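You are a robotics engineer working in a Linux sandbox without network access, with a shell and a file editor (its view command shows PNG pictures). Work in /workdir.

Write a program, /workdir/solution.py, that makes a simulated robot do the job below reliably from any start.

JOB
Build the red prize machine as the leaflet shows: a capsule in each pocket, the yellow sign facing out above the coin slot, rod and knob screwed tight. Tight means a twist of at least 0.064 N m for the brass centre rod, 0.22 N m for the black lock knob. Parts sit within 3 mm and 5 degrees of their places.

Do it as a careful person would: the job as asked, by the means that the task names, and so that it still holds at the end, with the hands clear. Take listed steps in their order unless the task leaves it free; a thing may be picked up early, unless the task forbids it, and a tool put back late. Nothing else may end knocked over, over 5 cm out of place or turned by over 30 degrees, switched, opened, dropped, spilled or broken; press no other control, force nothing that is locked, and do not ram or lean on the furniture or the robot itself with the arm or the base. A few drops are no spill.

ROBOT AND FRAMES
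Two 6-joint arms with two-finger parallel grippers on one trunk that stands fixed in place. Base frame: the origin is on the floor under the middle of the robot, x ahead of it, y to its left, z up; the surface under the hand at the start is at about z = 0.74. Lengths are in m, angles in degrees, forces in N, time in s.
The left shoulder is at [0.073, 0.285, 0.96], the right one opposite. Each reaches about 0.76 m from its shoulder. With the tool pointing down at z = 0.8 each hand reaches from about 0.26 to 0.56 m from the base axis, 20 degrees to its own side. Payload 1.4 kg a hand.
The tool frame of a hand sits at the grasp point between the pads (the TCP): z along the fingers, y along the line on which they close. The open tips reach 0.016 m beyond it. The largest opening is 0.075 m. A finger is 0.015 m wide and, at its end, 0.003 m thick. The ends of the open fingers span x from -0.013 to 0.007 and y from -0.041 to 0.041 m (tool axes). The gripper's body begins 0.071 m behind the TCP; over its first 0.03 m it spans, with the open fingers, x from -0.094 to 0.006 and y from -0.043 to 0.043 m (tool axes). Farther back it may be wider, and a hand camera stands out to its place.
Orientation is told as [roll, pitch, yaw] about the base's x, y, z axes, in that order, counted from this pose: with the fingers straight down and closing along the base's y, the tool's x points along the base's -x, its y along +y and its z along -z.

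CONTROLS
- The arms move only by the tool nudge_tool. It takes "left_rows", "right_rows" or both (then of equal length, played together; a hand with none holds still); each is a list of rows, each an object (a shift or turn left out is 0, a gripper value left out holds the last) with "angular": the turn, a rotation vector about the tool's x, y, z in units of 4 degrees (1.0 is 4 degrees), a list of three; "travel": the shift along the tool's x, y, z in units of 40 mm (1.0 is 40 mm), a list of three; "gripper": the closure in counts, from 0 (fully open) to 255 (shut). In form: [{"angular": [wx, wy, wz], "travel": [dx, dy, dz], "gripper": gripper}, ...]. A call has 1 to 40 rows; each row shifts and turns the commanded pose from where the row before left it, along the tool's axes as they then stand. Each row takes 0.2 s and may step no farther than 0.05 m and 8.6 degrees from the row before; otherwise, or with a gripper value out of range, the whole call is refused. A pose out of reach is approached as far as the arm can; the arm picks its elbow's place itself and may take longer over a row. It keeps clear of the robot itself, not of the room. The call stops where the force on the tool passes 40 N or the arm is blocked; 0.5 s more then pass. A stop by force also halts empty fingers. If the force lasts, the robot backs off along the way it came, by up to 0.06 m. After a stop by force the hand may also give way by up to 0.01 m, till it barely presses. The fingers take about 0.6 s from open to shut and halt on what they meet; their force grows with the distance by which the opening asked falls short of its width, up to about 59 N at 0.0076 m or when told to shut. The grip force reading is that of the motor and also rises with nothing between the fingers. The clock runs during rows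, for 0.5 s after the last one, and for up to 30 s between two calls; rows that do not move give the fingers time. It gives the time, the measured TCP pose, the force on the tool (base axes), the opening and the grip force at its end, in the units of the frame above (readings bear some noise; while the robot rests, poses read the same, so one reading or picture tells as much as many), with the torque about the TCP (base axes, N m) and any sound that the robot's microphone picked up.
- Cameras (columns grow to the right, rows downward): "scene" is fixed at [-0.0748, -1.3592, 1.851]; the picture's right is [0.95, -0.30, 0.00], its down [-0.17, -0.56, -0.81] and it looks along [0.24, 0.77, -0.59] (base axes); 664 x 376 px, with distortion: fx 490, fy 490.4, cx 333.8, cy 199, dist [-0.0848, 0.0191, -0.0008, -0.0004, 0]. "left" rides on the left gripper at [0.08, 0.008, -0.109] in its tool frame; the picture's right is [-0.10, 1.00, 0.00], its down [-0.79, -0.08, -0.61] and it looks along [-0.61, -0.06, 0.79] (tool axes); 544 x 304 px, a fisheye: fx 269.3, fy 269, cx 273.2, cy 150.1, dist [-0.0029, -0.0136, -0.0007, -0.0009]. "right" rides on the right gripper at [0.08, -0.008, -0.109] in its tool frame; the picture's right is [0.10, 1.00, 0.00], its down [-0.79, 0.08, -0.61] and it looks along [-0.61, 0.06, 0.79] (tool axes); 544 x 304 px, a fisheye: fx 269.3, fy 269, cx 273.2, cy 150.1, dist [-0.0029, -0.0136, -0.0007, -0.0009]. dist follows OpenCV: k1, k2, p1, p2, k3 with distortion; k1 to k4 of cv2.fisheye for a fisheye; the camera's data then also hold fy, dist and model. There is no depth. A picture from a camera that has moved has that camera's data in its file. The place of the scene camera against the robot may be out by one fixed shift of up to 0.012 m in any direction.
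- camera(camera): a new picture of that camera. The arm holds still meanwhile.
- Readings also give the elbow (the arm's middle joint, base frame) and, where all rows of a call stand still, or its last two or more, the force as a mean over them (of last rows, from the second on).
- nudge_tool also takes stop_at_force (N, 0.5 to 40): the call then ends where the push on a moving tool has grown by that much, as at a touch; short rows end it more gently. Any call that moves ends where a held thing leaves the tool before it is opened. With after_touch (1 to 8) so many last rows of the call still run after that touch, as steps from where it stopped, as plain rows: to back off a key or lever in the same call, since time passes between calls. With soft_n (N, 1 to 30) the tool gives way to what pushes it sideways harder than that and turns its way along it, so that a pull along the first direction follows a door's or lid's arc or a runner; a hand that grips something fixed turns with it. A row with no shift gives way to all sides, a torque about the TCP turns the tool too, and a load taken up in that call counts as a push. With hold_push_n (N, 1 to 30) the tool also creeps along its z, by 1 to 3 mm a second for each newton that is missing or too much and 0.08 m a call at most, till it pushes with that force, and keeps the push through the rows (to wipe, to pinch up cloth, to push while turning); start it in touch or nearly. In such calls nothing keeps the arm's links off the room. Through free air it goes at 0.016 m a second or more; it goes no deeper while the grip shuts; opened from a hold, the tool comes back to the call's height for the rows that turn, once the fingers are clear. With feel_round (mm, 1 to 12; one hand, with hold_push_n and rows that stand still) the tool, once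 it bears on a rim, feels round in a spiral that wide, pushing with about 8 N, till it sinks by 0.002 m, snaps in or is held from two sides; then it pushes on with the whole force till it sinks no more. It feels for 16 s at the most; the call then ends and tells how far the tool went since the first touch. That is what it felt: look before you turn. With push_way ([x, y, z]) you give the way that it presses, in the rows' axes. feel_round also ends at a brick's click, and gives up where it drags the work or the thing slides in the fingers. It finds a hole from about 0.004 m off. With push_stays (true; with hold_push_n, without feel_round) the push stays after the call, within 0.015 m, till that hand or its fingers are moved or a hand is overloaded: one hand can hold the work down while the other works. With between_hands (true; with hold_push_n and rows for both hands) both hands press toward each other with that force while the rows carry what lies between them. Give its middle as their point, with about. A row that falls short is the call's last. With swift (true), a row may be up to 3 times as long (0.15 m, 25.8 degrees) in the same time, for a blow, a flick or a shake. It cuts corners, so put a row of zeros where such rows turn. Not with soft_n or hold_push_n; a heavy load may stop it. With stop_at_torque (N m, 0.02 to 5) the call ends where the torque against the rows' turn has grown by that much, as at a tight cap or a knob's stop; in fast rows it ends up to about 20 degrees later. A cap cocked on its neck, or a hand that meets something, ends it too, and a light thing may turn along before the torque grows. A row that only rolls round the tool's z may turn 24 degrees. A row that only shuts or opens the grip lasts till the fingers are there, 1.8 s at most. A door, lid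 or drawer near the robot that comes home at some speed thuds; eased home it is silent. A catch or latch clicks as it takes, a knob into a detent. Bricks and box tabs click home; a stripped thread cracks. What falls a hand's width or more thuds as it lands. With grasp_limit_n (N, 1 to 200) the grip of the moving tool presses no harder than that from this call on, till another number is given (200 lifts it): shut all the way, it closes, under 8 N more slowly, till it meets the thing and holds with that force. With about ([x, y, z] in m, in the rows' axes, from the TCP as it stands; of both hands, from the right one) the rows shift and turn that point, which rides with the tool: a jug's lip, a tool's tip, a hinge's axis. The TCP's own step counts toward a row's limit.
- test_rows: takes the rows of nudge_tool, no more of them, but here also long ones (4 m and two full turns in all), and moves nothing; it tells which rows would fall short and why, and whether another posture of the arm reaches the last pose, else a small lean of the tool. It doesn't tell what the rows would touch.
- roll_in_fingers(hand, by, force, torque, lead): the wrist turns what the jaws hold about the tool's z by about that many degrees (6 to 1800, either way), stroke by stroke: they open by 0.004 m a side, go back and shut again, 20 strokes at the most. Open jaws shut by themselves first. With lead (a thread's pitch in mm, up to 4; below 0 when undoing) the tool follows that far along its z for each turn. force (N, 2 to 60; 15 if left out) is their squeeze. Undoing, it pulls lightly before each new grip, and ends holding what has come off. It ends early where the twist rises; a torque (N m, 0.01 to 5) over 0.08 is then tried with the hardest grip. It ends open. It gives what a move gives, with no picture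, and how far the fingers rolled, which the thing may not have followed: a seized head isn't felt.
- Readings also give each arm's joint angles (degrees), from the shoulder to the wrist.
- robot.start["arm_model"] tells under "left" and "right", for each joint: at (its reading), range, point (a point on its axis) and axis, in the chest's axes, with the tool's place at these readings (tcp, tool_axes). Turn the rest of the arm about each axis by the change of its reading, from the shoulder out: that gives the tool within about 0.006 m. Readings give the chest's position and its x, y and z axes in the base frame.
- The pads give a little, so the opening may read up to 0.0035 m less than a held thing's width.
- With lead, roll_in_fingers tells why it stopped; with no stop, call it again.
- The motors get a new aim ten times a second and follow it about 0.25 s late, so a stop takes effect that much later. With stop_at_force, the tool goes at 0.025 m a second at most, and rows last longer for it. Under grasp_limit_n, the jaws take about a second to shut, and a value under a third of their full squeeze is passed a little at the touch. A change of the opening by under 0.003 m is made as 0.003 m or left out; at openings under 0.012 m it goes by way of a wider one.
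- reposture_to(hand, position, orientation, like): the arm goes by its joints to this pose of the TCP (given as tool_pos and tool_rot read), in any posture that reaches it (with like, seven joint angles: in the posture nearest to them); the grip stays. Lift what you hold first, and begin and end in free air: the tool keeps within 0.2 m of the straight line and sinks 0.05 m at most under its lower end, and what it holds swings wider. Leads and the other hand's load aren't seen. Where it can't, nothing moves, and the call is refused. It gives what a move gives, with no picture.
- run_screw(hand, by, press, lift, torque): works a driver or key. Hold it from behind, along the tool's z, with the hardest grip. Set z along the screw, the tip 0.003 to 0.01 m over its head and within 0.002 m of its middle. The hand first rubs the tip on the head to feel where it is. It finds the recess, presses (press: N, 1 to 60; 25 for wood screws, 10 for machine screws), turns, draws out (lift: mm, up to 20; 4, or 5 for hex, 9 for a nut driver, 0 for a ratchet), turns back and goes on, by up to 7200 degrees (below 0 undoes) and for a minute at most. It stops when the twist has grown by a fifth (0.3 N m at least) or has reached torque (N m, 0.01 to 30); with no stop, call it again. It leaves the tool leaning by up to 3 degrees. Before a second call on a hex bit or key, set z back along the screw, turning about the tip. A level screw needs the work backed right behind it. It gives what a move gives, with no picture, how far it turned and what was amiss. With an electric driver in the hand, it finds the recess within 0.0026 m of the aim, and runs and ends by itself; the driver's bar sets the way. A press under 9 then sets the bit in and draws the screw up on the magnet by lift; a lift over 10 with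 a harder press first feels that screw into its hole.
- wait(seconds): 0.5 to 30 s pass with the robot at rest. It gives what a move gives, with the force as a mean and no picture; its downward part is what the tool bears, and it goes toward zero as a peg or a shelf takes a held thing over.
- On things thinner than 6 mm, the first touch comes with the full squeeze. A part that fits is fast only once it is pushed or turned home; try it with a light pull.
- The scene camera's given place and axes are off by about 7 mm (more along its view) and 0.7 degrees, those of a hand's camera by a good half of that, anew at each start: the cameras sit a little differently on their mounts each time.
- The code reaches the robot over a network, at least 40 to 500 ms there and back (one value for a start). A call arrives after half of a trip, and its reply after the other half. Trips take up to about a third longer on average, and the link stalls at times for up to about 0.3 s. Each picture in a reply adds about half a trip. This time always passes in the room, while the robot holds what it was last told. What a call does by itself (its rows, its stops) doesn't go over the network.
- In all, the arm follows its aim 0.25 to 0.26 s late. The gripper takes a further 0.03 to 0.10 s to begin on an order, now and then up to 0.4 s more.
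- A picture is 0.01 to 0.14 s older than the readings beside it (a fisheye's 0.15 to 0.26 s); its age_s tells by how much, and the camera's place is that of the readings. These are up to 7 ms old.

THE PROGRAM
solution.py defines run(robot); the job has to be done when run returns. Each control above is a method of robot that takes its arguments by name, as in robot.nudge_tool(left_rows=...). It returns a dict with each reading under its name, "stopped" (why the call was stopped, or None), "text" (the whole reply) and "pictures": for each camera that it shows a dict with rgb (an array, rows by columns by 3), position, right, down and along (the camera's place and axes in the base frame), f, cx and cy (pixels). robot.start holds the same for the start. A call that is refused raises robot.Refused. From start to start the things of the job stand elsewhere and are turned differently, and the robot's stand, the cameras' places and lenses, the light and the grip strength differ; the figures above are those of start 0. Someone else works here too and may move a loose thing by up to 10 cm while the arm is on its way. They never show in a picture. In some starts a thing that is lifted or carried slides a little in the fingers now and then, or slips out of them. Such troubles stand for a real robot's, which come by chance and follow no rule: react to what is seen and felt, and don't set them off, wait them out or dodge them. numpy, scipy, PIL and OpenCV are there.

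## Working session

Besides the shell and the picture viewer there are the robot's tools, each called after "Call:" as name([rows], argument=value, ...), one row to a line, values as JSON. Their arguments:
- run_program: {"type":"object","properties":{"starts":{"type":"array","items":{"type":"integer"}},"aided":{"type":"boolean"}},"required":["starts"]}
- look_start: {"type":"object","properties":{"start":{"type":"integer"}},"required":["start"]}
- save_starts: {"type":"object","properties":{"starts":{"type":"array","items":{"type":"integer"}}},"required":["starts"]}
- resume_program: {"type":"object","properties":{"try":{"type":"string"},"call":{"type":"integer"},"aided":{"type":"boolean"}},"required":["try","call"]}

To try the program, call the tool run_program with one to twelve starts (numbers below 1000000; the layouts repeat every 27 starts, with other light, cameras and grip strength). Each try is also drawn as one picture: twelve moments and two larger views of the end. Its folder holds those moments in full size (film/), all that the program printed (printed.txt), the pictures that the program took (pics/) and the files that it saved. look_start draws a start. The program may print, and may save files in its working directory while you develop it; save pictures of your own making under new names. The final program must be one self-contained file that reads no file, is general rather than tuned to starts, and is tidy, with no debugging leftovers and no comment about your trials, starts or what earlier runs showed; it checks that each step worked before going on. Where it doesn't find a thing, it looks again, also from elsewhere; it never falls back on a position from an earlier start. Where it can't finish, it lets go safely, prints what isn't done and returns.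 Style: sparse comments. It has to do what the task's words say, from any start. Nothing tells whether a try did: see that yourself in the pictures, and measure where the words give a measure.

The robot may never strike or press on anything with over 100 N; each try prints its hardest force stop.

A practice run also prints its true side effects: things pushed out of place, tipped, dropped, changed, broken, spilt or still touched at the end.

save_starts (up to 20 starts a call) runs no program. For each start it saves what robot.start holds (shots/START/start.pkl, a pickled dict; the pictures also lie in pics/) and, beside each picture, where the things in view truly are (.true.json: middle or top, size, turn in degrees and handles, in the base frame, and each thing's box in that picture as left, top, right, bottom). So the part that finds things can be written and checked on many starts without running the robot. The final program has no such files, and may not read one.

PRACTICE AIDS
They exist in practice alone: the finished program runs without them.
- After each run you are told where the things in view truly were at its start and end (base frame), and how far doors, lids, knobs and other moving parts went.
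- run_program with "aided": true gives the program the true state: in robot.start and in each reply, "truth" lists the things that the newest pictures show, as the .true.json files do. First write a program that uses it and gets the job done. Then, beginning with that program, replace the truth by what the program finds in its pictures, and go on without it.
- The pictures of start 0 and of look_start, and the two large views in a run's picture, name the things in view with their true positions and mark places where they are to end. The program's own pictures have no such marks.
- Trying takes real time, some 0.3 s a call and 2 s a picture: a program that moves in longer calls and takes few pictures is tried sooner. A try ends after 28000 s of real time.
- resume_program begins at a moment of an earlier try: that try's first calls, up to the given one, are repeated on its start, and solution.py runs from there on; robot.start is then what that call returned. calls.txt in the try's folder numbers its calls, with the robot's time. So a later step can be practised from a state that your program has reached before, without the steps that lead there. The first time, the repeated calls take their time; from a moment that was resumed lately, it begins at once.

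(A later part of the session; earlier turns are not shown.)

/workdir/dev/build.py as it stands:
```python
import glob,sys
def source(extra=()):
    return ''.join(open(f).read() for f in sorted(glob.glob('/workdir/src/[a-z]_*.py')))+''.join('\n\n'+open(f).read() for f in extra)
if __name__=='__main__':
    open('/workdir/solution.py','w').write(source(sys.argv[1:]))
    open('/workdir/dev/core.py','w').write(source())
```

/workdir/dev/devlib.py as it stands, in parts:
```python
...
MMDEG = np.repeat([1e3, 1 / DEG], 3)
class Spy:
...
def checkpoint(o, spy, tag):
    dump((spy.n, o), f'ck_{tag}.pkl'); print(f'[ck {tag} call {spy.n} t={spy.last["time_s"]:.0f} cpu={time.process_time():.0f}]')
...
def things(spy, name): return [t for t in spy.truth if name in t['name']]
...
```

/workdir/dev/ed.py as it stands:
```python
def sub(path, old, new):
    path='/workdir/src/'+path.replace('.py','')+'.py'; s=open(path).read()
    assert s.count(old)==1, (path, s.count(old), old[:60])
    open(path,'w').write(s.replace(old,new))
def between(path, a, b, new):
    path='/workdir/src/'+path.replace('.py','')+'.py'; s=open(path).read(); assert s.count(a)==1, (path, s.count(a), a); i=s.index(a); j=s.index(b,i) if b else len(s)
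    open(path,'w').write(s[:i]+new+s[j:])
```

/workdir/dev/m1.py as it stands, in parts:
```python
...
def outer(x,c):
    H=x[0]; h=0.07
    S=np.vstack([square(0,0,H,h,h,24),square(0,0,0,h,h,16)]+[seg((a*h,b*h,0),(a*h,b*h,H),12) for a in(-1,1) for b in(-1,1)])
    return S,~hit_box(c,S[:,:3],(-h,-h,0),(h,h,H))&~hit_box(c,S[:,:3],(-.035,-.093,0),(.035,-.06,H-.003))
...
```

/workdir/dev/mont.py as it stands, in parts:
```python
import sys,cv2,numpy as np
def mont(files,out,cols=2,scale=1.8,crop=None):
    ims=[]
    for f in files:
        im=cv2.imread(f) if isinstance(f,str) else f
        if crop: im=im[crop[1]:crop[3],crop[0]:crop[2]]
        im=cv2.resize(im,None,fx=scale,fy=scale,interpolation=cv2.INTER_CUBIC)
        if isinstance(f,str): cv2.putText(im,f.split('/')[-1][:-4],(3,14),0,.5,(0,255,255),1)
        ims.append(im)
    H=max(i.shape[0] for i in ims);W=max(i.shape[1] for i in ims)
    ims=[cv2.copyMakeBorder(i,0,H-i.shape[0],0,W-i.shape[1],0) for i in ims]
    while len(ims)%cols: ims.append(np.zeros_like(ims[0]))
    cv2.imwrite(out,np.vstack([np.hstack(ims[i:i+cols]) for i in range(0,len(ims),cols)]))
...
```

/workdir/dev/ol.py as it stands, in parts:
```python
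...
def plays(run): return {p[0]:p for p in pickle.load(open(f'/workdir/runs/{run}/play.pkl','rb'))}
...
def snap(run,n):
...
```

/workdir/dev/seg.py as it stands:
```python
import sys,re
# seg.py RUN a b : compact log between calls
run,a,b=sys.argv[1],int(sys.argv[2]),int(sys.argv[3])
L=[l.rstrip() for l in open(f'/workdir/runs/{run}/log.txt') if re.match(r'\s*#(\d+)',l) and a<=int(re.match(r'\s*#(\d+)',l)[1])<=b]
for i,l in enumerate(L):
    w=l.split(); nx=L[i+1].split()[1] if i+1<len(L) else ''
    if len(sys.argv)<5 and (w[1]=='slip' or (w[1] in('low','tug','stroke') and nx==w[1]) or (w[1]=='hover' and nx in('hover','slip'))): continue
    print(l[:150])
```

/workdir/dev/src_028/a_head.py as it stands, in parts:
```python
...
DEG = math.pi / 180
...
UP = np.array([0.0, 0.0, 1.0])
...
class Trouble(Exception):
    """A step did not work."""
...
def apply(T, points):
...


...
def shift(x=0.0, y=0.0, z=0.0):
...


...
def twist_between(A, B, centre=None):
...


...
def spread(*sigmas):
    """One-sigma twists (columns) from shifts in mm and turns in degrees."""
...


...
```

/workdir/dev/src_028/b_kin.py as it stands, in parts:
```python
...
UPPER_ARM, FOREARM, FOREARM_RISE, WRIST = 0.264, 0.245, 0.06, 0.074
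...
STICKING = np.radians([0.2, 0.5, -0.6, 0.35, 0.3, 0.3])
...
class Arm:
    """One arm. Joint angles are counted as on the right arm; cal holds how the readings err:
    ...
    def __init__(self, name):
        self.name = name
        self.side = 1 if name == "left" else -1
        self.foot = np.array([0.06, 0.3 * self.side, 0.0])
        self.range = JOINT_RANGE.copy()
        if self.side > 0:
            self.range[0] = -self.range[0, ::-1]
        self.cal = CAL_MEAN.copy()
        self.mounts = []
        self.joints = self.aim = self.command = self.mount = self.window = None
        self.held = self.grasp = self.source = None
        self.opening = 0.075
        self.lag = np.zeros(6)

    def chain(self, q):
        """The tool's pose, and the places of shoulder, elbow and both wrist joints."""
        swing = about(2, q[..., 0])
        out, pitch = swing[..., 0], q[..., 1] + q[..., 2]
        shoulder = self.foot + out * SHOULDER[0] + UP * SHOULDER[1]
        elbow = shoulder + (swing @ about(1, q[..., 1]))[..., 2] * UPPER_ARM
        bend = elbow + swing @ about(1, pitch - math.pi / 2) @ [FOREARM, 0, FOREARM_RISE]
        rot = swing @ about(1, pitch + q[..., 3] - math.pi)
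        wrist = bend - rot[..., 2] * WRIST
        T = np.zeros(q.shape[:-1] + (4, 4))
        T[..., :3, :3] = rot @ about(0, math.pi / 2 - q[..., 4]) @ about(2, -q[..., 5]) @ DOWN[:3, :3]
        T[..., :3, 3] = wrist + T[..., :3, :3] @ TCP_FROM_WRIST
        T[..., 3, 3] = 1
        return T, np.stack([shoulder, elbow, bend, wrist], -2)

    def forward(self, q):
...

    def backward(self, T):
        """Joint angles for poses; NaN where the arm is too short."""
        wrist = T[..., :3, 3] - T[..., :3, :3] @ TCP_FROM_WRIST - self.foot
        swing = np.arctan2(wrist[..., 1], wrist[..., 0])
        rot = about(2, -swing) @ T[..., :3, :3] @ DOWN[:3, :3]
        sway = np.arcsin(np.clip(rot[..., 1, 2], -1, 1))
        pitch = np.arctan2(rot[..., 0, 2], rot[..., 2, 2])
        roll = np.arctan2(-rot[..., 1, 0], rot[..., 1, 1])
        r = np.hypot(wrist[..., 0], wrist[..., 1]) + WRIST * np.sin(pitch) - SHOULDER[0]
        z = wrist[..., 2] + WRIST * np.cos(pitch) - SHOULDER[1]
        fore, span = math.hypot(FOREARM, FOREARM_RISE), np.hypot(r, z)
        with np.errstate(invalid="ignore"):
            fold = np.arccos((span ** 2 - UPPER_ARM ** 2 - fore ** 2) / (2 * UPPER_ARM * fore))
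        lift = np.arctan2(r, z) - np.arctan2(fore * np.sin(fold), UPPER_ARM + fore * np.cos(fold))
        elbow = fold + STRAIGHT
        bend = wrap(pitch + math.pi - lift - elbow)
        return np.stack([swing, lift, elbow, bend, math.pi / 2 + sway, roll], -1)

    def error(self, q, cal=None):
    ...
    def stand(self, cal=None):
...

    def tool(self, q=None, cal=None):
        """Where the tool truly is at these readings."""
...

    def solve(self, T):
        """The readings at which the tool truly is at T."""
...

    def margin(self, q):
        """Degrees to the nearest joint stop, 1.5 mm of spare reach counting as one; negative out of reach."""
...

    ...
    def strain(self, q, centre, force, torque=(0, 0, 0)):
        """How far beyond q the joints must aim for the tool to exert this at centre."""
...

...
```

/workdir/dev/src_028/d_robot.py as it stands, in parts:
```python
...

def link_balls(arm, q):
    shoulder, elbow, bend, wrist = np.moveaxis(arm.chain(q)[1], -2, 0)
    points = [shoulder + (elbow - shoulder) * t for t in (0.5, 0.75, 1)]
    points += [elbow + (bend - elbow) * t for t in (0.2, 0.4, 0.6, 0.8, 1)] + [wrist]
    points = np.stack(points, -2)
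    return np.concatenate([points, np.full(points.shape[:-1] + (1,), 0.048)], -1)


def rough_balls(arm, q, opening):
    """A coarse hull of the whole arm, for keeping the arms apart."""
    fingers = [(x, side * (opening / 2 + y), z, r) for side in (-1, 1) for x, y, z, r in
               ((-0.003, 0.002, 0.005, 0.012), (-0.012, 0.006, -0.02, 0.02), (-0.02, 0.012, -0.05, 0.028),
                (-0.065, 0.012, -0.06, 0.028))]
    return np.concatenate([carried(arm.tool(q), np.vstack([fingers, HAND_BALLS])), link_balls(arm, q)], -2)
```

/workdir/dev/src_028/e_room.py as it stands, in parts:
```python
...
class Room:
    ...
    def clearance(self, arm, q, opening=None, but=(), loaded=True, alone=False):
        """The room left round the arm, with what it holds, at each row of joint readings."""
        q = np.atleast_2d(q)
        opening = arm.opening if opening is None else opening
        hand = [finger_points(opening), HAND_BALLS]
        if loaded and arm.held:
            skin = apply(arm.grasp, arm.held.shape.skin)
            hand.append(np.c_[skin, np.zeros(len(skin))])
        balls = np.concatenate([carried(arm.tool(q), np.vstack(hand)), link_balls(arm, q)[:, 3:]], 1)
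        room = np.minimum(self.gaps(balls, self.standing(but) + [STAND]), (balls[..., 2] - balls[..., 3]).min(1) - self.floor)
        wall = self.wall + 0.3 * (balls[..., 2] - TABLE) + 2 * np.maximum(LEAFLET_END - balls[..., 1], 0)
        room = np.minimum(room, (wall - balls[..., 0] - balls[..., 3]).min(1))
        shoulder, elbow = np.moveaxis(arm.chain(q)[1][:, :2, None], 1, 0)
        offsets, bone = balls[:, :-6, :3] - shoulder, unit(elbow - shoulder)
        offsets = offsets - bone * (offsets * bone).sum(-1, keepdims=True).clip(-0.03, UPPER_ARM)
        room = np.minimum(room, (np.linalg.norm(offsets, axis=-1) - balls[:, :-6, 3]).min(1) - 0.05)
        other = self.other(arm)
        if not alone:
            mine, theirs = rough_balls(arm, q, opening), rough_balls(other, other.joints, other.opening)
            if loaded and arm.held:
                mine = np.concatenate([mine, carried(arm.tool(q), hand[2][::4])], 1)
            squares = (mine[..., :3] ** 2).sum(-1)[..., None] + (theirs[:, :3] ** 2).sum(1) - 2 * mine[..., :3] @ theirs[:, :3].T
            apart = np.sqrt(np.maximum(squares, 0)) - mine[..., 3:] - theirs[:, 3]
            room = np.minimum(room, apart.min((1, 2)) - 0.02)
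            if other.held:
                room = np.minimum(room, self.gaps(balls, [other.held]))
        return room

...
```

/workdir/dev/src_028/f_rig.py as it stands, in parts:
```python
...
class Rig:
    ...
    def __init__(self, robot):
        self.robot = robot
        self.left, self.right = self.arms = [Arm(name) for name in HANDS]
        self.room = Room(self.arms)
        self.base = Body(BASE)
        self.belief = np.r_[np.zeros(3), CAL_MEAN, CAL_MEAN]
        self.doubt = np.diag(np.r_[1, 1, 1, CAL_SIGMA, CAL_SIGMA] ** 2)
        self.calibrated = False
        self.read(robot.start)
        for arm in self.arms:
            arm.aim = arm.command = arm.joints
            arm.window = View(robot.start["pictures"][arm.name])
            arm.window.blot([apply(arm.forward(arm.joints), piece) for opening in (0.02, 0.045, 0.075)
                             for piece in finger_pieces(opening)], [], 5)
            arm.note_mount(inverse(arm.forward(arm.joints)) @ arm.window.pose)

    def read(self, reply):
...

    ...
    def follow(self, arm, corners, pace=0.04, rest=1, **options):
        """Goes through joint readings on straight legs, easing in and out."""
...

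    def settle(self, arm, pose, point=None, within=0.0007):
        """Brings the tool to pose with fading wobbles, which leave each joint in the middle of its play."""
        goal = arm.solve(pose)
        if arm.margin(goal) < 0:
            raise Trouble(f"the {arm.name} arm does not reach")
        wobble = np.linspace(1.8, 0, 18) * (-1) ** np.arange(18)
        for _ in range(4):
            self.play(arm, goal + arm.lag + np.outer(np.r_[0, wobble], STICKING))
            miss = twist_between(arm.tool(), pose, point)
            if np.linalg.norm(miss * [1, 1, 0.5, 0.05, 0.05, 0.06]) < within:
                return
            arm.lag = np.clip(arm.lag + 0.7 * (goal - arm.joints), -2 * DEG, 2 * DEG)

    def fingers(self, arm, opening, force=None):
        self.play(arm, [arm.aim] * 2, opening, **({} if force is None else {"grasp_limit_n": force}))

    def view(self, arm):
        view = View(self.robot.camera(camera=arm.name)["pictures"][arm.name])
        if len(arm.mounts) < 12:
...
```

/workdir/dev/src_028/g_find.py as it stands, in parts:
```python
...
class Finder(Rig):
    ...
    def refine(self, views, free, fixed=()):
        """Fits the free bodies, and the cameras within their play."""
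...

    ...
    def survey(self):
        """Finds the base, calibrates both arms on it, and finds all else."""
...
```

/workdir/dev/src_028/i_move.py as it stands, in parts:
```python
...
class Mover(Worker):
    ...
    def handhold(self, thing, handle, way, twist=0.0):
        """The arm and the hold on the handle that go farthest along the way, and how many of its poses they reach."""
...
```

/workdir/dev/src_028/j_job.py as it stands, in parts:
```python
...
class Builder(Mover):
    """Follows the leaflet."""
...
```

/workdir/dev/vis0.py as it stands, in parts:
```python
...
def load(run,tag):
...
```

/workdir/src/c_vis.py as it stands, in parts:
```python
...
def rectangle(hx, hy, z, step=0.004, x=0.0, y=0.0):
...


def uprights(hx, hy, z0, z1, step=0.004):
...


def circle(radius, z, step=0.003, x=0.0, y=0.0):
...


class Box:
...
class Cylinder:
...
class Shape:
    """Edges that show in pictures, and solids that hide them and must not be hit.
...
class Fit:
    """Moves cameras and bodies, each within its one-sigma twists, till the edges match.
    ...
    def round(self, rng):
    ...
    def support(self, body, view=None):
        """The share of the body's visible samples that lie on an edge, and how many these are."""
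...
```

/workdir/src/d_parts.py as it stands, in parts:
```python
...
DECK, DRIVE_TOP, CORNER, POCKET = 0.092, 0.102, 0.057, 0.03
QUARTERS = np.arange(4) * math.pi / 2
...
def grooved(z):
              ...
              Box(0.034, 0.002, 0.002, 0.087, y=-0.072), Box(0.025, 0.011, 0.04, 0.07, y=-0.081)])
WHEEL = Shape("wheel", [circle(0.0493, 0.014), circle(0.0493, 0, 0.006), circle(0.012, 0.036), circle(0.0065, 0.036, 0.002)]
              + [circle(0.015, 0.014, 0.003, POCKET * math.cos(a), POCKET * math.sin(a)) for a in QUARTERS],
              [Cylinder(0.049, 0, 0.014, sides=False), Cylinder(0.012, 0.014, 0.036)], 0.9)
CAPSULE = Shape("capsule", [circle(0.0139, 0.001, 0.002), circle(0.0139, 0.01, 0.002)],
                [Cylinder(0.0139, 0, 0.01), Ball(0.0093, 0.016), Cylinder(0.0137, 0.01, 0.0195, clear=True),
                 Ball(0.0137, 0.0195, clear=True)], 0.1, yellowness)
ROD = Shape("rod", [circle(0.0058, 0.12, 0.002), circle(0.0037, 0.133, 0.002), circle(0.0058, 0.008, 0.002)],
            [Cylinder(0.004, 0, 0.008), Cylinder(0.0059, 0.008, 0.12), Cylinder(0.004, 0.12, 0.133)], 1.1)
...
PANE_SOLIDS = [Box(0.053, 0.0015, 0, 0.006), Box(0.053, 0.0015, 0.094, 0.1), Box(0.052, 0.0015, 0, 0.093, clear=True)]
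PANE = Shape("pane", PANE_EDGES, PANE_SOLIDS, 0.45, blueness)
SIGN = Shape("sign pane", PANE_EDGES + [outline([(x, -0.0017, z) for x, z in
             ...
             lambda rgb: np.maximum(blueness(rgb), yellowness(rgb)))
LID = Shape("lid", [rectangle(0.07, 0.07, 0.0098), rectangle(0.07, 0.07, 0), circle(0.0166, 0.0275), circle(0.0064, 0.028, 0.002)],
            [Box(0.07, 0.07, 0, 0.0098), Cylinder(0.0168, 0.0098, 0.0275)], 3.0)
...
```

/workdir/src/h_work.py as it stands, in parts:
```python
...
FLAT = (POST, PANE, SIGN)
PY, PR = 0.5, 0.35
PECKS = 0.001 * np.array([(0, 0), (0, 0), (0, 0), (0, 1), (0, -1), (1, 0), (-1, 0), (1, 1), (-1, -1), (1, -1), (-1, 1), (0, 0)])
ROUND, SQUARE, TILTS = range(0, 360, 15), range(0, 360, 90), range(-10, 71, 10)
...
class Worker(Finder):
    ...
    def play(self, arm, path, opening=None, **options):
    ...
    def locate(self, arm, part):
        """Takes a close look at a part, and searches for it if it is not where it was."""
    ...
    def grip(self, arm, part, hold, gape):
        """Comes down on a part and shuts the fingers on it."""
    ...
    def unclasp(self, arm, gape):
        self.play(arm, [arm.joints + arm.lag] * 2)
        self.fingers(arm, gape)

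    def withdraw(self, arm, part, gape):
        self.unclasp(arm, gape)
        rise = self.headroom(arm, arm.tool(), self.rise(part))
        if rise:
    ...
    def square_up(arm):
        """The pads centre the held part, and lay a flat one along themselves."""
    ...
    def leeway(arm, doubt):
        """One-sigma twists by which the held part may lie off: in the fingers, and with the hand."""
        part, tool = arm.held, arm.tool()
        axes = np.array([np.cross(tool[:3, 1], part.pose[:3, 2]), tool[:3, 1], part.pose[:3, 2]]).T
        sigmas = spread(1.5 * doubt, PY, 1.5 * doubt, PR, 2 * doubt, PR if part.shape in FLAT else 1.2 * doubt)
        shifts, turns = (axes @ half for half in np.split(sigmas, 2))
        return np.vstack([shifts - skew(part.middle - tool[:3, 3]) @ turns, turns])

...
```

View /tmp/m.png

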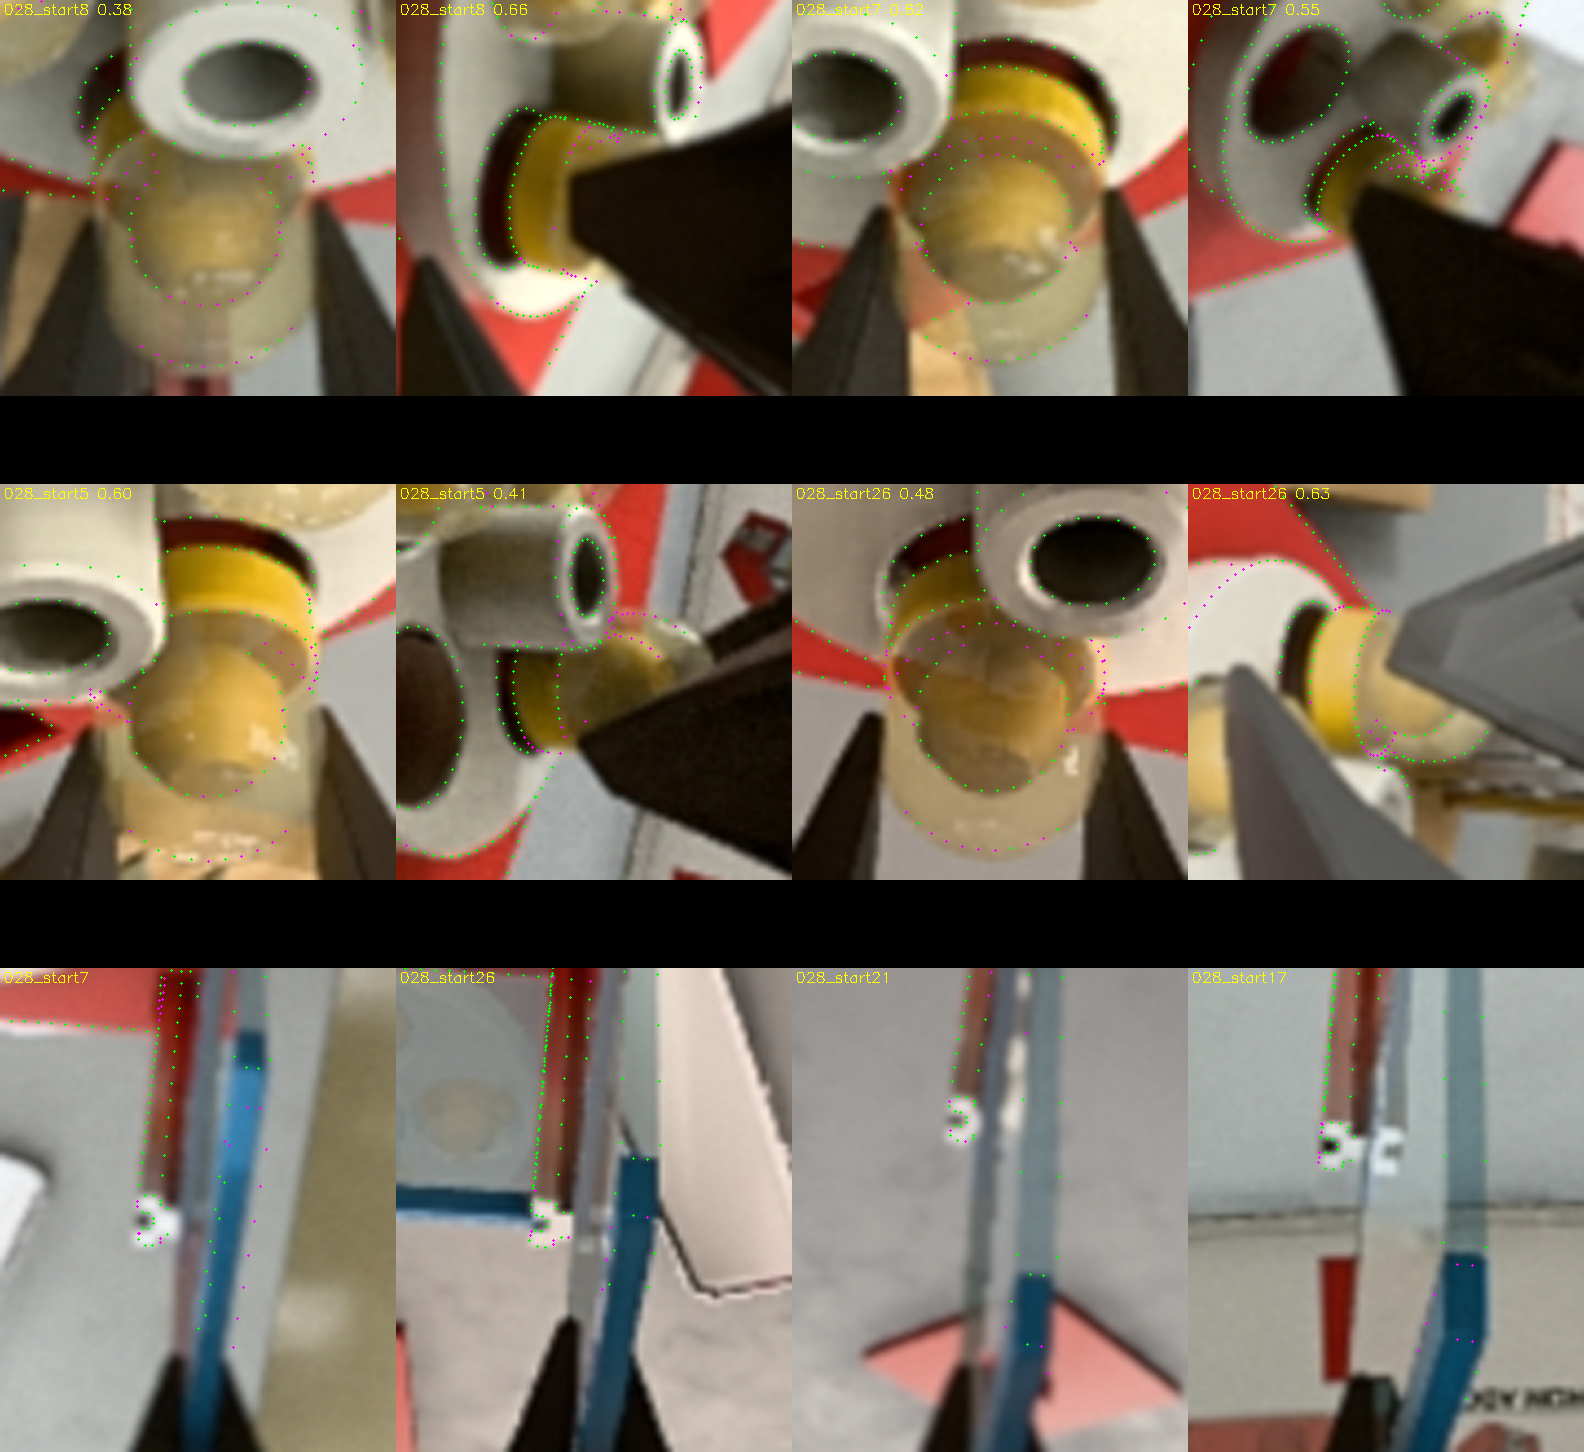

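```bash
cd /workdir && python3 -c "
import json
print({t['name']:t['size'] for t in json.load(open('shots/0/pics/000_scene.true.json'))['things']})"; cat > dev/dims.py <<'EOF'
exec(open('/workdir/dev/ol.py').read())
S=pickle.load(open('dev/set028.pkl','rb'))
def data(name,m):
    out=[]
    for x in [x for x in S if x['name']==name and x['first'] and not x['fallback']][::m]:
        rig,arm,views=snap(x['run'],x['n']); part=arm.held
        rig.square_up(arm)
        part.pose=shift(*(apply(rig.base.pose,x['true'])-apply(part.pose,UP*part.shape.height/2)))@part.pose
        rig.refine(views,{},[rig.base]); out.append((rig,part,views,part.pose))
    return out
def score(D,shape):
    r=[]
    for rig,part,views,pose in D:
        part.shape=shape; part.pose=pose
        fit=Fit(views,[part],{part:spread(.7,.7,.7,.7,.7,.7)},rig.room.bodies)
        r.append([fit.support(part,v)[0] for v in views]+[np.mean([(t.sure*np.exp(-t.gap**2/.3)).mean() for t in fit.traces]),(part.pos-pose[:3,3])[2]*1e3])
    return np.mean(r,0)
np.set_printoptions(precision=3)
def scan(name,m,f,p,st=.4):
    D=data(name,m); print(name,len(D))
    for k in p:
        vals=p[k]+np.array([-2,-1,0,1,2])*(st if k[0]!='t' else .15)
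        R=[score(D,f(**{a:b/1e3 for a,b in {**p,k:v}.items()})) for v in vals]; i=np.argmax([r[2] for r in R]); p[k]=vals[i]
        print(' ',k,'%.2f'%p[k],vals[2],np.array(R)[:,2],R[i])
def pane(t,tg,h,top,hx):
    return Shape('pane',[rectangle(hx,t,z) for z in (0,h,top,.1)]+[uprights(hx,tg,h,top,.006)],[Box(hx,t,top,.1),Box(hx,t,0,h),Box(hx-.001,t,0,.093,clear=True)],.45,blueness)
def wheel(R,h,r,H,ri,rp):
    return Shape("wheel", [circle(R, h), circle(R, 0, 0.006), circle(r, H), circle(ri, H, 0.002)]+ [circle(rp, h, 0.003, POCKET * math.cos(a), POCKET * math.sin(a)) for a in QUARTERS],[Cylinder(R-.0003, 0, h, sides=False), Cylinder(r, h, H)], 0.9)
def post(t,tg):
    return Shape("post", [grooved(0.124), grooved(0), uprights(t, t, 0, 0.124), uprights(tg, t, 0, 0.124, 0.008),uprights(t, tg, 0, 0.124, 0.008)], [Box(t, t, 0, 0.1234)], 0.55)
def rod(t,t2,h):
    return Shape("rod", [circle(t, 0.12, 0.002), circle(0.0037, 0.133, 0.002), circle(t, h, 0.002),circle(t2,0,.002)],[Cylinder(t2, 0, h), Cylinder(t, h, 0.12), Cylinder(0.004, 0.12, 0.133)], 1.1,yellowness)
def lid(a,h,r,H,ri):
    return Shape("lid", [rectangle(a, a, h), rectangle(a, a, 0), circle(r, H), circle(ri, H, 0.002)],[Box(a, a, 0, h), Cylinder(r, h, H)], 3.0)
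scan('pane',1,pane,dict(t=1.25,tg=1.25,h=6,top=94,hx=53))
scan('wheel',1,wheel,dict(R=49.3,h=14,r=12,H=36,ri=6.5,rp=15),.3)
scan('post',2,post,dict(t=6.9,tg=2.1))
scan('rod',1,rod,dict(t=5.9,t2=3.9,h=8))
scan('lid',1,lid,dict(a=70,h=9.8,r=16.7,H=27.7,ri=6.4))
EOF
python3 dev/dims.py
```

```text
{'prize machine base': [0.14, 0.162, 0.102], 'pocket wheel': [0.098, 0.098, 0.036], 'yellow capsule': [0.028, 0.028, 0.033], 'corner post': [0.014, 0.014, 0.124], 'sign pane': [0.106, 0.003, 0.1], 'plain pane': [0.106, 0.003, 0.1], 'prize machine lid': [0.14, 0.14, 0.028], 'brass centre rod': [0.012, 0.012, 0.133]}
pane 29
  t 1.40 1.25 [0.352 0.351 0.352 0.355 0.344] [0.593 0.791 0.355 0.611]
  tg 1.55 1.25 [0.352 0.348 0.355 0.388 0.399] [0.696 0.781 0.399 0.657]
  h 6.80 6.0 [0.376 0.39  0.399 0.411 0.416] [0.725 0.783 0.416 0.576]
  top 93.70 94.0 [0.442 0.426 0.416 0.407 0.397] [0.746 0.795 0.442 0.659]
  hx 53.00 53.0 [0.407 0.433 0.442 0.442 0.435] [0.746 0.795 0.442 0.659]
wheel 11
  R 49.00 49.3 [0.388 0.393 0.368 0.335 0.313] [0.716 0.801 0.393 0.155]
  h 14.00 14.0 [0.393 0.392 0.393 0.39  0.382] [0.716 0.801 0.393 0.155]
  r 12.00 12.0 [0.388 0.391 0.393 0.391 0.389] [0.716 0.801 0.393 0.155]
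  H 35.70 36.0 [0.392 0.397 0.393 0.382 0.375] [0.724 0.803 0.397 0.207]
  ri 6.50 6.5 [0.39  0.396 0.397 0.389 0.381] [0.724 0.803 0.397 0.207]
  rp 14.70 15.0 [0.396 0.408 0.397 0.382 0.365] [0.722 0.812 0.408 0.151]
post 18
  t 6.90 6.9 [0.476 0.524 0.526 0.479 0.426] [0.925 0.798 0.526 0.589]
  tg 2.10 2.1 [0.499 0.522 0.526 0.506 0.476] [0.925 0.798 0.526 0.589]
rod 11
  t 5.75 5.9 [0.505 0.554 0.507 0.391 0.291] [0.844 0.833 0.554 1.078]
  t2 3.60 3.9 [0.563 0.557 0.554 0.548 0.54 ] [0.856 0.845 0.563 1.034]
  h 7.20 8.0 [0.57  0.565 0.563 0.559 0.554] [0.884 0.836 0.57  1.38 ]
lid 8
  a 69.60 70.0 [0.481 0.527 0.515 0.466 0.42 ] [0.904 0.842 0.527 1.538]
  h 9.80 9.8 [0.484 0.527 0.527 0.473 0.411] [0.904 0.842 0.527 1.538]
  r 16.70 16.7 [0.514 0.523 0.527 0.527 0.522] [0.904 0.842 0.527 1.538]
  H 28.10 27.7 [0.461 0.489 0.527 0.532 0.509] [0.908 0.841 0.532 1.351]
  ri 6.40 6.4 [0.507 0.517 0.532 0.518 0.507] [0.908 0.841 0.532 1.351]
```

```bash
cd /workdir && python3 dev/seg.py 028_start10 70 165 v | cut -c1-90 | grep -v "tug 0\.[89]"; cat > /tmp/a.py <<'EOF'
exec(open('/workdir/dev/ol.py').read())
P=plays('028_start10')
for k in list(range(78,94))+list(range(104,117)):
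    if k in P:
        p=P[k]; a=Arm(p[1])
        print(k,p[1][0],'aim-q',((p[2]-p[4])/DEG).round(1),'open %.1f'%(p[7]*1e3), (a.forward(p[4])[:3,3]*1e3).round(),p[5])
EOF
python3 /tmp/a.py
```

```text
#72 base base 0.90/293 err 0.0 -0.0 0.0 tilt 0
#72 drag base right tilt 50: 7 of 26
#76 confirm base 0.84/203 err 0.0 -0.0 0.0 tilt 0
#80 tug 0.71 5.6 1 0.0 0.0 -0.7 0.3 0.0 0.0
#89 tug 1.01 4.2 4 0.0 0.0 -0.6 0.6 0.9 -0.0
  #92 nudge_tool stopped in row 4 (right hand): the held thing left the tool
#98 base base 0.27/90 err 0.0 0.0 0.0 tilt 0
#98 base base 0.88/283 err 0.0 0.0 0.0 tilt 0
#98 drag base left tilt 50: 9 of 24
#102 confirm base 0.77/190 err 0.0 0.0 0.0 tilt 0
#106 tug 0.71 5.8 1 0.0 0.0 1.4 0.5 0.4 0.0
#107 tug 0.79 2.5 1 0.0 0.0 2.1 0.7 0.3 -0.0
#113 tug 1.01 5.1 3 0.0 0.0 1.0 0.4 0.1 -0.0
#114 tug 1.03 5.2 4 0.0 0.0 0.1 1.0 -0.1 -0.0
  #115 nudge_tool stopped in row 4 (left hand): the held thing left the tool
#120 base base 0.11/28 err 0.0 -0.0 0.0 tilt 0
#120 base base 0.95/227 err 0.0 0.0 0.0 tilt 0
#120 drag base left tilt 60: 21 of 21
#125 confirm base 0.24/58 err -0.0 -0.0 0.0 tilt 0
#125 trouble the base is not under the hand
#127 base base 0.17/53 err -0.0 0.0 0.0 tilt 0
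#127 base base 0.96/264 err -0.0 0.0 0.0 tilt 0
#127 drag base left tilt 50: 17 of 17
#130 confirm base 0.80/206 err -0.0 0.0 0.0 tilt 0
#136 tug 0.68 6.8 1 0.0 0.0 -2.1 0.6 0.3 -0.0
#139 tug 1.04 1.2 1 0.0 -0.0 -2.2 0.4 0.8 0.0
#140 tug 1.15 1.5 1 -0.0 -0.0 -1.9 0.4 0.8 0.0
#141 tug 1.10 8.0 2 0.0 0.0 -3.9 0.3 0.6 0.0
#142 tug 1.22 1.2 2 0.0 0.0 -2.8 0.2 0.2 0.0
#143 tug 1.13 9.8 2 0.0 -0.0 -3.0 0.5 0.3 -0.0
#144 tug 1.06 8.8 3 0.0 0.0 -2.4 0.6 0.1 -0.0
#145 tug 1.16 1.7 4 0.0 0.0 -2.4 0.5 -0.3 -0.0
#146 tug 1.24 3.1 4 0.0 -0.0 -3.2 0.9 0.1 -0.0
#147 tug 1.09 15.7 4 -0.0 -0.0 -3.5 0.6 0.5 0.0
#148 tug 1.06 7.2 5 0.0 0.0 -2.6 0.6 -0.7 -0.0
#149 tug 1.11 3.9 5 0.0 0.0 -1.6 0.4 -0.6 0.0
#150 tug 1.16 3.9 5 0.0 -0.0 -1.7 0.4 -0.7 0.0
#151 tug 1.25 2.6 5 0.0 0.0 -3.0 0.3 -0.8 0.0
#152 tug 1.20 8.1 5 0.0 0.0 -2.7 0.5 -0.4 -0.0
#153 tug 1.14 8.2 6 0.0 -0.0 -2.4 0.6 -0.4 -0.0
#154 tug 1.22 2.8 6 0.0 -0.0 -2.1 0.3 -0.5 0.0
#155 tug 1.07 15.0 6 0.0 0.0 -4.0 0.7 0.5 -0.0
#156 tug 1.19 0.1 7 0.0 -0.0 -2.3 0.2 -0.3 0.0
#157 tug 1.31 1.0 7 0.0 -0.0 -2.5 0.2 -0.4 0.0
#158 tug 1.16 28.8 7 0.0 -0.0 -4.2 1.7 0.2 -0.0
  #159 nudge_tool stopped in row 1 (left hand): the held thing left the tool
#159 tug 1.01 24.3 8 0.0 0.0 -15.9 9.2 -5.6 -0.4
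#165 base base 0.22/55 err 0.0 0.0 0.0 tilt 0
#165 base base 0.26/66 err 0.0 -0.0 0.0 tilt 0
#165 base base 0.20/43 err 0.0 -0.0 0.0 tilt 0
#165 base base 0.24/51 err 0.0 -0.0 0.0 tilt 0
#165 base base 0.25/77 err 0.0 -0.0 0.0 tilt 0
78 r aim-q [-0.1 -0.1  0.5 -0.2 -0.3  0.2] open 41.6 [610.   9. 856.] [0.6, -0.3, 0.3]
79 r aim-q [-0.1 -0.2  0.5 -0.3 -0.5  0.2] open 21.8 [610.   8. 856.] [0.1, -1.6, 0.3]
80 r aim-q [ 2.3 -0.4 -0.1 -4.3 -8.5 -1. ] open 21.8 [608.  14. 857.] [-0.9, -6.3, 2.4]
81 r aim-q [ 2.1 -0.3 -0.3 -5.2 -8.8 -1.6] open 22.1 [608.  14. 857.] [-4.5, -6.1, 2.2]
82 r aim-q [ 2.8 -0.5 -0.3 -5.7 -9.1 -0.4] open 22.1 [609.  17. 858.] [3.6, -6.7, -3.3]
83 r aim-q [ 3.2 -0.3 -0.8 -4.3 -9.6  0.1] open 22.1 [610.  21. 858.] [1.5, -7.5, -0.3]
84 r aim-q [  3.5  -0.3  -0.7  -4.1 -10.    0.2] open 22.1 [611.  24. 858.] [-1.3, -8.7, -1.5]
85 r aim-q [ 3.8 -0.5 -0.4 -3.2 -9.8  1. ] open 22.1 [612.  30. 859.] [6.3, -6.4, -3.5]
86 r aim-q [ 2.4  0.   0.  -1.1 -8.6 -1.9] open 22.1 [613.  28. 858.] [3.2, -2.7, 2.8]
87 r aim-q [  3.1  -0.3   0.3  -1.1 -10.   -0.6] open 22.4 [612.  32. 859.] [5.0, -6.0, -1.1]
88 r aim-q [ 3.4  0.1 -0.1  0.5 -8.9 -0.6] open 22.7 [611.  33. 858.] [3.2, -4.4, -3.2]
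89 r aim-q [ 2.1  0.1 -0.3  0.8 -7.8 -2. ] open 23.0 [612.  31. 858.] [2.5, -1.5, -4.3]
90 r aim-q [ 2.9 -0.2  0.6  1.  -9.2 -0.5] open 23.0 [612.  36. 858.] [0.2, -7.2, -1.0]
91 r aim-q [ 1.5  0.1  0.5  1.8 -6.  -1.3] open 23.7 [613.  34. 859.] [3.5, -0.1, 0.8]
92 r aim-q [ 0.1  0.3  0.8  0.4 -0.6 -0.2] open 0.0 [578.  67. 859.] [0.7, 0.3, 0.2]
93 r aim-q [ 0.  -0.  -0.2  0.6 -0.1 -0.1] open 0.0 [578.  67. 859.] [1.5, -0.2, 1.8]
104 l aim-q [-0.1 -0.6  1.5 -0.6 -0.2  0.2] open 41.9 [616.  23. 849.] [2.9, -1.7, -0.1]
105 l aim-q [-0.1 -0.7  1.6 -0.7 -0.1  0.1] open 21.8 [616.  24. 848.] [-0.8, -0.8, 0.1]
106 l aim-q [ 2.2 -0.8  2.   2.1 -7.6 -1.6] open 21.8 [618.  29. 847.] [3.2, -7.7, 0.1]
107 l aim-q [ 2.  -0.8  2.2  3.4 -6.7 -2. ] open 22.1 [618.  29. 846.] [2.2, -4.6, 0.6]
108 l aim-q [ 1.4 -0.9  2.3  1.5 -6.8 -3.1] open 22.4 [618.  29. 848.] [5.4, -3.8, 0.2]
109 l aim-q [ 1.7 -0.8  2.1  2.4 -7.  -2. ] open 22.4 [619.  31. 846.] [-0.5, -3.6, 0.3]
110 l aim-q [ 1.8 -0.8  2.6  2.8 -6.2 -1.8] open 23.0 [619.  32. 847.] [3.5, -5.5, 0.0]
111 l aim-q [ 1.  -0.7  2.   1.9 -5.9 -2.8] open 23.4 [619.  31. 847.] [3.1, -2.2, 1.2]
112 l aim-q [ 1.5 -0.8  2.6  2.5 -6.9 -2.2] open 24.0 [619.  31. 847.] [1.6, -5.4, -0.1]
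113 l aim-q [ 2.  -0.5  2.5  4.6 -6.5 -1.7] open 24.3 [620.  32. 847.] [2.9, -6.5, 1.8]
114 l aim-q [ 1.2 -0.7  2.4  2.9 -5.8 -2. ] open 24.3 [621.  31. 848.] [0.7, -3.5, 2.2]
115 l aim-q [-0.3  0.2  2.5  4.4 -1.7 -0.3] open 0.0 [633.  66. 850.] [0.2, 0.2, -0.6]
116 l aim-q [ 0.1 -0.2  0.2 -0.3  0.2  0.1] open 0.0 [629.  66. 847.] [0.0, 0.0, 2.2]
```

```bash
cd /workdir && cat > /tmp/e.py <<'EOF'
exec(open('/workdir/dev/ed.py').read())
between('d_parts','WHEEL = Shape(','CAPSULE = Shape','''WHEEL = Shape("wheel", [circle(0.0491, 0.014), circle(0.0491, 0, 0.006), circle(0.012, 0.0359), circle(0.0065, 0.0359, 0.002)]
              + [circle(0.0148, 0.014, 0.003, POCKET * math.cos(a), POCKET * math.sin(a)) for a in QUARTERS],
              [Cylinder(0.049, 0, 0.014, sides=False), Cylinder(0.012, 0.014, 0.036)], 0.9)
''')
between('d_parts','ROD = Shape(','PANE = Shape','''ROD = Shape("rod", [circle(0.0037, 0, 0.002), circle(0.0057, 0.0077, 0.002), circle(0.0057, 0.12, 0.002), circle(0.0037, 0.133, 0.002)],
            [Cylinder(0.0037, 0, 0.0077), Cylinder(0.00575, 0.0077, 0.12), Cylinder(0.0038, 0.12, 0.133)], 1.1, yellowness)
POST = Shape("post", [grooved(0.124), grooved(0), uprights(0.0068, 0.0068, 0, 0.124), uprights(0.0021, 0.0068, 0, 0.124, 0.008),
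                      uprights(0.0068, 0.0021, 0, 0.124, 0.008)], [Box(0.0069, 0.0069, 0, 0.1234)], 0.55)
PANE_EDGES = [rectangle(0.053, 0.0014, z) for z in (0, 0.0063, 0.0939, 0.1)] + [uprights(0.053, 0.0015, 0.006, 0.094, 0.006)]
PANE_SOLIDS = [Box(0.053, 0.0015, 0, 0.0063), Box(0.053, 0.0015, 0.0939, 0.1), Box(0.052, 0.0015, 0, 0.093, clear=True)]
''')
sub('d_parts','rectangle(0.07, 0.07, 0.0098), rectangle(0.07, 0.07, 0), circle(0.0166, 0.0275)','rectangle(0.0698, 0.0698, 0.0098), rectangle(0.0698, 0.0698, 0), circle(0.0166, 0.0278)')
sub('h_work','PY, PR = 0.5, 0.35\n','')
sub('h_work','spread(1.5 * doubt, PY, 1.5 * doubt, PR, 2 * doubt, PR if','spread(1.5 * doubt, 0.5, 1.5 * doubt, 0.35, 2 * doubt, 0.35 if')
# wrist motor
sub('b_kin','''"""The tool's pose, and the places of shoulder, elbow and both wrist joints."""''','''"""The tool's pose, and the places of shoulder, elbow, both wrist joints and the motor beside them."""''')
sub('b_kin','np.stack([shoulder, elbow, bend, wrist], -2)','np.stack([shoulder, elbow, bend, wrist, wrist + rot[..., 0] * 0.07], -2)')
between('d_robot','def link_balls','def rough_balls','''def link_balls(arm, q):
    shoulder, elbow, bend, wrist, motor = np.moveaxis(apply(arm.stand(), arm.chain(q + arm.error(q))[1]), -2, 0)
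    points = [shoulder + (elbow - shoulder) * t for t in (0.5, 0.75, 1)]
    points += [elbow + (bend - elbow) * t for t in (0.2, 0.4, 0.6, 0.8, 1)] + [wrist, motor, motor + 0.3 * (bend - wrist)]
    points = np.stack(points, -2)
    return np.concatenate([points, np.broadcast_to([[0.048]] * 8 + [[0.042]] * 3, points.shape[:-1] + (1,))], -1)


''')
sub('e_room','offsets, bone = balls[:, :-6, :3]','offsets, bone = balls[:, :-8, :3]')
sub('e_room','- balls[:, :-6, 3])','- balls[:, :-8, 3])')
# NaN guard
sub('b_kin','''        with np.errstate(invalid="ignore"):
            fold = np.arccos((span ** 2 - UPPER_ARM ** 2 - fore ** 2) / (2 * UPPER_ARM * fore))
''','''        stretch = (span ** 2 - UPPER_ARM ** 2 - fore ** 2) / (2 * UPPER_ARM * fore)
        fold = np.where(stretch < 1.02, np.arccos(np.clip(stretch, -1, 1)), np.nan)
''')
# resync
sub('b_kin','''        self.lag = np.zeros(6)
''','''        self.lag = np.zeros(6)
        self.adrift = False
''')
sub('f_rig','''                arm.aim = arm.command = arm.joints
                return False
''','''                arm.aim = arm.command = arm.joints
                arm.adrift = True
                return False
''')
between('f_rig','    def settle(','    def fingers','''    def settle(self, arm, pose, point=None, within=0.0007):
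        """Brings the tool to pose with fading wobbles, which leave each joint in the middle of its play.
        After a stop, where the arm comes to rest also tells where its command now lies."""
        goal = arm.solve(pose)
        if arm.margin(goal) < 0:
            raise Trouble(f"the {arm.name} arm does not reach")
        wobble = np.linspace(1.8, 0, 18) * (-1) ** np.arange(18)
        for _ in range(4):
            through = self.play(arm, goal + arm.lag + np.outer(np.r_[0, wobble], STICKING))
            miss = np.linalg.norm(twist_between(arm.tool(), pose, point) * [1, 1, 0.5, 0.05, 0.05, 0.06])
            if arm.adrift and through:
                arm.aim, arm.command, arm.adrift = arm.aim + arm.joints - goal, arm.command + arm.joints - goal, False
            elif miss > within:
                arm.lag = np.clip(arm.lag + 0.7 * (goal - arm.joints), -3 * DEG, 3 * DEG)
            if miss < within:
                return

''')
sub('h_work','''        self.fingers(arm, gape)

    def withdraw''','''        self.fingers(arm, gape)
        if arm.adrift and arm.margin(arm.joints) > 1:
            self.settle(arm, arm.tool(), within=0.002)

    def withdraw''')
EOF
python3 /tmp/e.py; cat > dev/x18.py <<'EOF'
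@guarded
def run(robot):
    spy = Spy(robot); rig = Builder(spy)
    rig.survey(); checkpoint(rig, spy, 'survey')
    rig.locate(rig.right, rig.base)
    arm, hold, _ = rig.handhold(rig.base, rig.base, rig.base.pose[None])
    rig.grip(arm, rig.base, hold, 0.042)
    q = arm.joints; T0 = arm.tool(); c = apply(rig.base.pose, UP * 0.098)
    for f in list(range(0, 22, 2)) + list(range(18, -1, -3)):
        rig.follow(arm, [arm.aim, q + arm.lag + arm.strain(q, c, UP * f)], 0.012)
        rig.play(arm, arm.aim + np.outer(np.linspace(1.5, 0, 10) * (-1) ** np.arange(10), STICKING))
        rig.view(arm); b = things(spy, 'base')
        print(f, twist_between(T0, arm.tool()) * MMDEG, arm.opening, spy.last[arm.name + '_contact_force'], b and (b[0]['foot_top_z'], b[0]['tilt']))
        if arm.tool()[2, 3] - T0[2, 3] > 0.012: break
    rig.follow(arm, [arm.aim, q + arm.lag], 0.006)
    rig.withdraw(arm, rig.base, 0.042)
EOF
python3 dev/build.py dev/devlib.py dev/x18.py
```

```text
(no output)
```

Call:
run_program(starts=[0,12], aided=true)

```text
start 0: the program ran to its end; ended at 218 s after 117 calls; force stops 0; side effects: none; picture: runs/030_start0/film.png
truly, at the start (base frame, m): prize machine base middle [0.36, -0.057, 0.791], turned -20.0 degrees; pocket wheel middle [0.53, 0.053, 0.758], turned -73.0 degrees; yellow capsule middle [0.265, 0.257, 0.76], turned -61.0 degrees; yellow capsule middle [0.288, 0.216, 0.76], turned -61.0 degrees; yellow capsule middle [0.311, 0.175, 0.76], turned -61.0 degrees; yellow capsule middle [0.334, 0.134, 0.76], turned -61.0 degrees; corner post middle [0.311, -0.196, 0.807], turned -90.0 degrees; corner post middle [0.311, -0.232, 0.807], turned -90.0 degrees; corner post middle [0.311, -0.268, 0.807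], turned -90.0 degrees; corner post middle [0.311, -0.304, 0.807], turned -90.0 degrees; sign pane middle [0.523, -0.191, 0.795], turned -118.0 degrees; plain pane middle [0.554, -0.207, 0.795], turned -118.0 degrees; plain pane middle [0.586, -0.224, 0.795], turned -118.0 degrees; plain pane middle [0.618, -0.241, 0.795], turned -118.0 degrees; prize machine lid middle [0.503, 0.358, 0.754], turned -21.0 degrees; brass centre rod middle [0.311, -0.34, 0.811], turned -90.0 degrees
truly, at the end (base frame, m): prize machine base middle [0.36, -0.057, 0.791], turned -20.0 degrees; pocket wheel middle [0.53, 0.053, 0.758], turned -73.0 degrees; yellow capsule middle [0.265, 0.257, 0.76], turned -61.0 degrees; yellow capsule middle [0.288, 0.216, 0.76], turned -61.0 degrees; yellow capsule middle [0.311, 0.175, 0.76], turned -61.0 degrees; yellow capsule middle [0.334, 0.134, 0.76], turned -61.0 degrees; corner post middle [0.311, -0.196, 0.807], turned -90.0 degrees; corner post middle [0.311, -0.232, 0.807], turned -90.0 degrees; corner post middle [0.311, -0.268, 0.807], turned -90.0 degrees; corner post middle [0.311, -0.304, 0.807], turned -90.0 degrees; sign pane middle [0.523, -0.191, 0.795], turned -118.0 degrees; plain pane middle [0.554, -0.207, 0.795], turned -118.0 degrees; plain pane middle [0.586, -0.224, 0.795], turned -118.0 degrees; plain pane middle [0.618, -0.241, 0.795], turned -118.0 degrees; prize machine lid middle [0.503, 0.358, 0.754], turned -21.0 degrees; brass centre rod middle [0.311, -0.34, 0.811], turned -90.0 degrees
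0 [ 0.1  -0.29  0.01  0.15 -0.4   0.06] 0.022 [-0.6, 0.1, -0.1] ([0.74, 0.842], 0)

start 12: the program ran to its end; ended at 268 s after 117 calls; force stops 0; side effects: none; picture: runs/030_start12/film.png
truly, at the start (base frame, m): prize machine base middle [0.703, -0.1, 0.791], turned 89.0 degrees; pocket wheel middle [0.49, -0.103, 0.758], turned -31.0 degrees; yellow capsule middle [0.508, 0.185, 0.76], turned -78.0 degrees; yellow capsule middle [0.518, 0.139, 0.76], turned -78.0 degrees; yellow capsule middle [0.528, 0.093, 0.76], turned -78.0 degrees; yellow capsule middle [0.538, 0.047, 0.76], turned -78.0 degrees; corner post middle [0.486, -0.227, 0.807], turned -99.0 degrees; corner post middle [0.481, -0.263, 0.807], turned -99.0 degrees; corner post middle [0.475, -0.298, 0.807], turned -99.0 degrees; corner post middle [0.47, -0.334, 0.807], turned -99.0 degrees; sign pane middle [0.664, -0.292, 0.795], turned -85.0 degrees; plain pane middle [0.7, -0.289, 0.795], turned -85.0 degrees; plain pane middle [0.736, -0.286, 0.795], turned -85.0 degrees; plain pane middle [0.772, -0.284, 0.795], turned -85.0 degrees; prize machine lid middle [0.7, 0.235, 0.754], turned -31.0 degrees; brass centre rod middle [0.464, -0.369, 0.811], turned -99.0 degrees
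truly, at the end (base frame, m): prize machine base middle [0.703, -0.1, 0.791], turned 89.0 degrees; pocket wheel middle [0.49, -0.103, 0.758], turned -31.0 degrees; yellow capsule middle [0.508, 0.185, 0.76], turned -78.0 degrees; yellow capsule middle [0.518, 0.139, 0.76], turned -78.0 degrees; yellow capsule middle [0.528, 0.093, 0.76], turned -78.0 degrees; yellow capsule middle [0.538, 0.047, 0.76], turned -78.0 degrees; corner post middle [0.486, -0.227, 0.807], turned -99.0 degrees; corner post middle [0.481, -0.263, 0.807], turned -99.0 degrees; corner post middle [0.475, -0.298, 0.807], turned -99.0 degrees; corner post middle [0.47, -0.334, 0.807], turned -99.0 degrees; sign pane middle [0.664, -0.292, 0.795], turned -85.0 degrees; plain pane middle [0.7, -0.289, 0.795], turned -85.0 degrees; plain pane middle [0.736, -0.286, 0.795], turned -85.0 degrees; plain pane middle [0.772, -0.284, 0.795], turned -85.0 degrees; prize machine lid middle [0.7, 0.235, 0.754], turned -31.0 degrees; brass centre rod middle [0.464, -0.369, 0.811], turned -99.0 degrees
0 [ 0.11 -0.79  0.2  -0.01 -0.21  0.11] 0.0218 [0.1, 0.2, 0.6] ([0.74, 0.842], 0)
```

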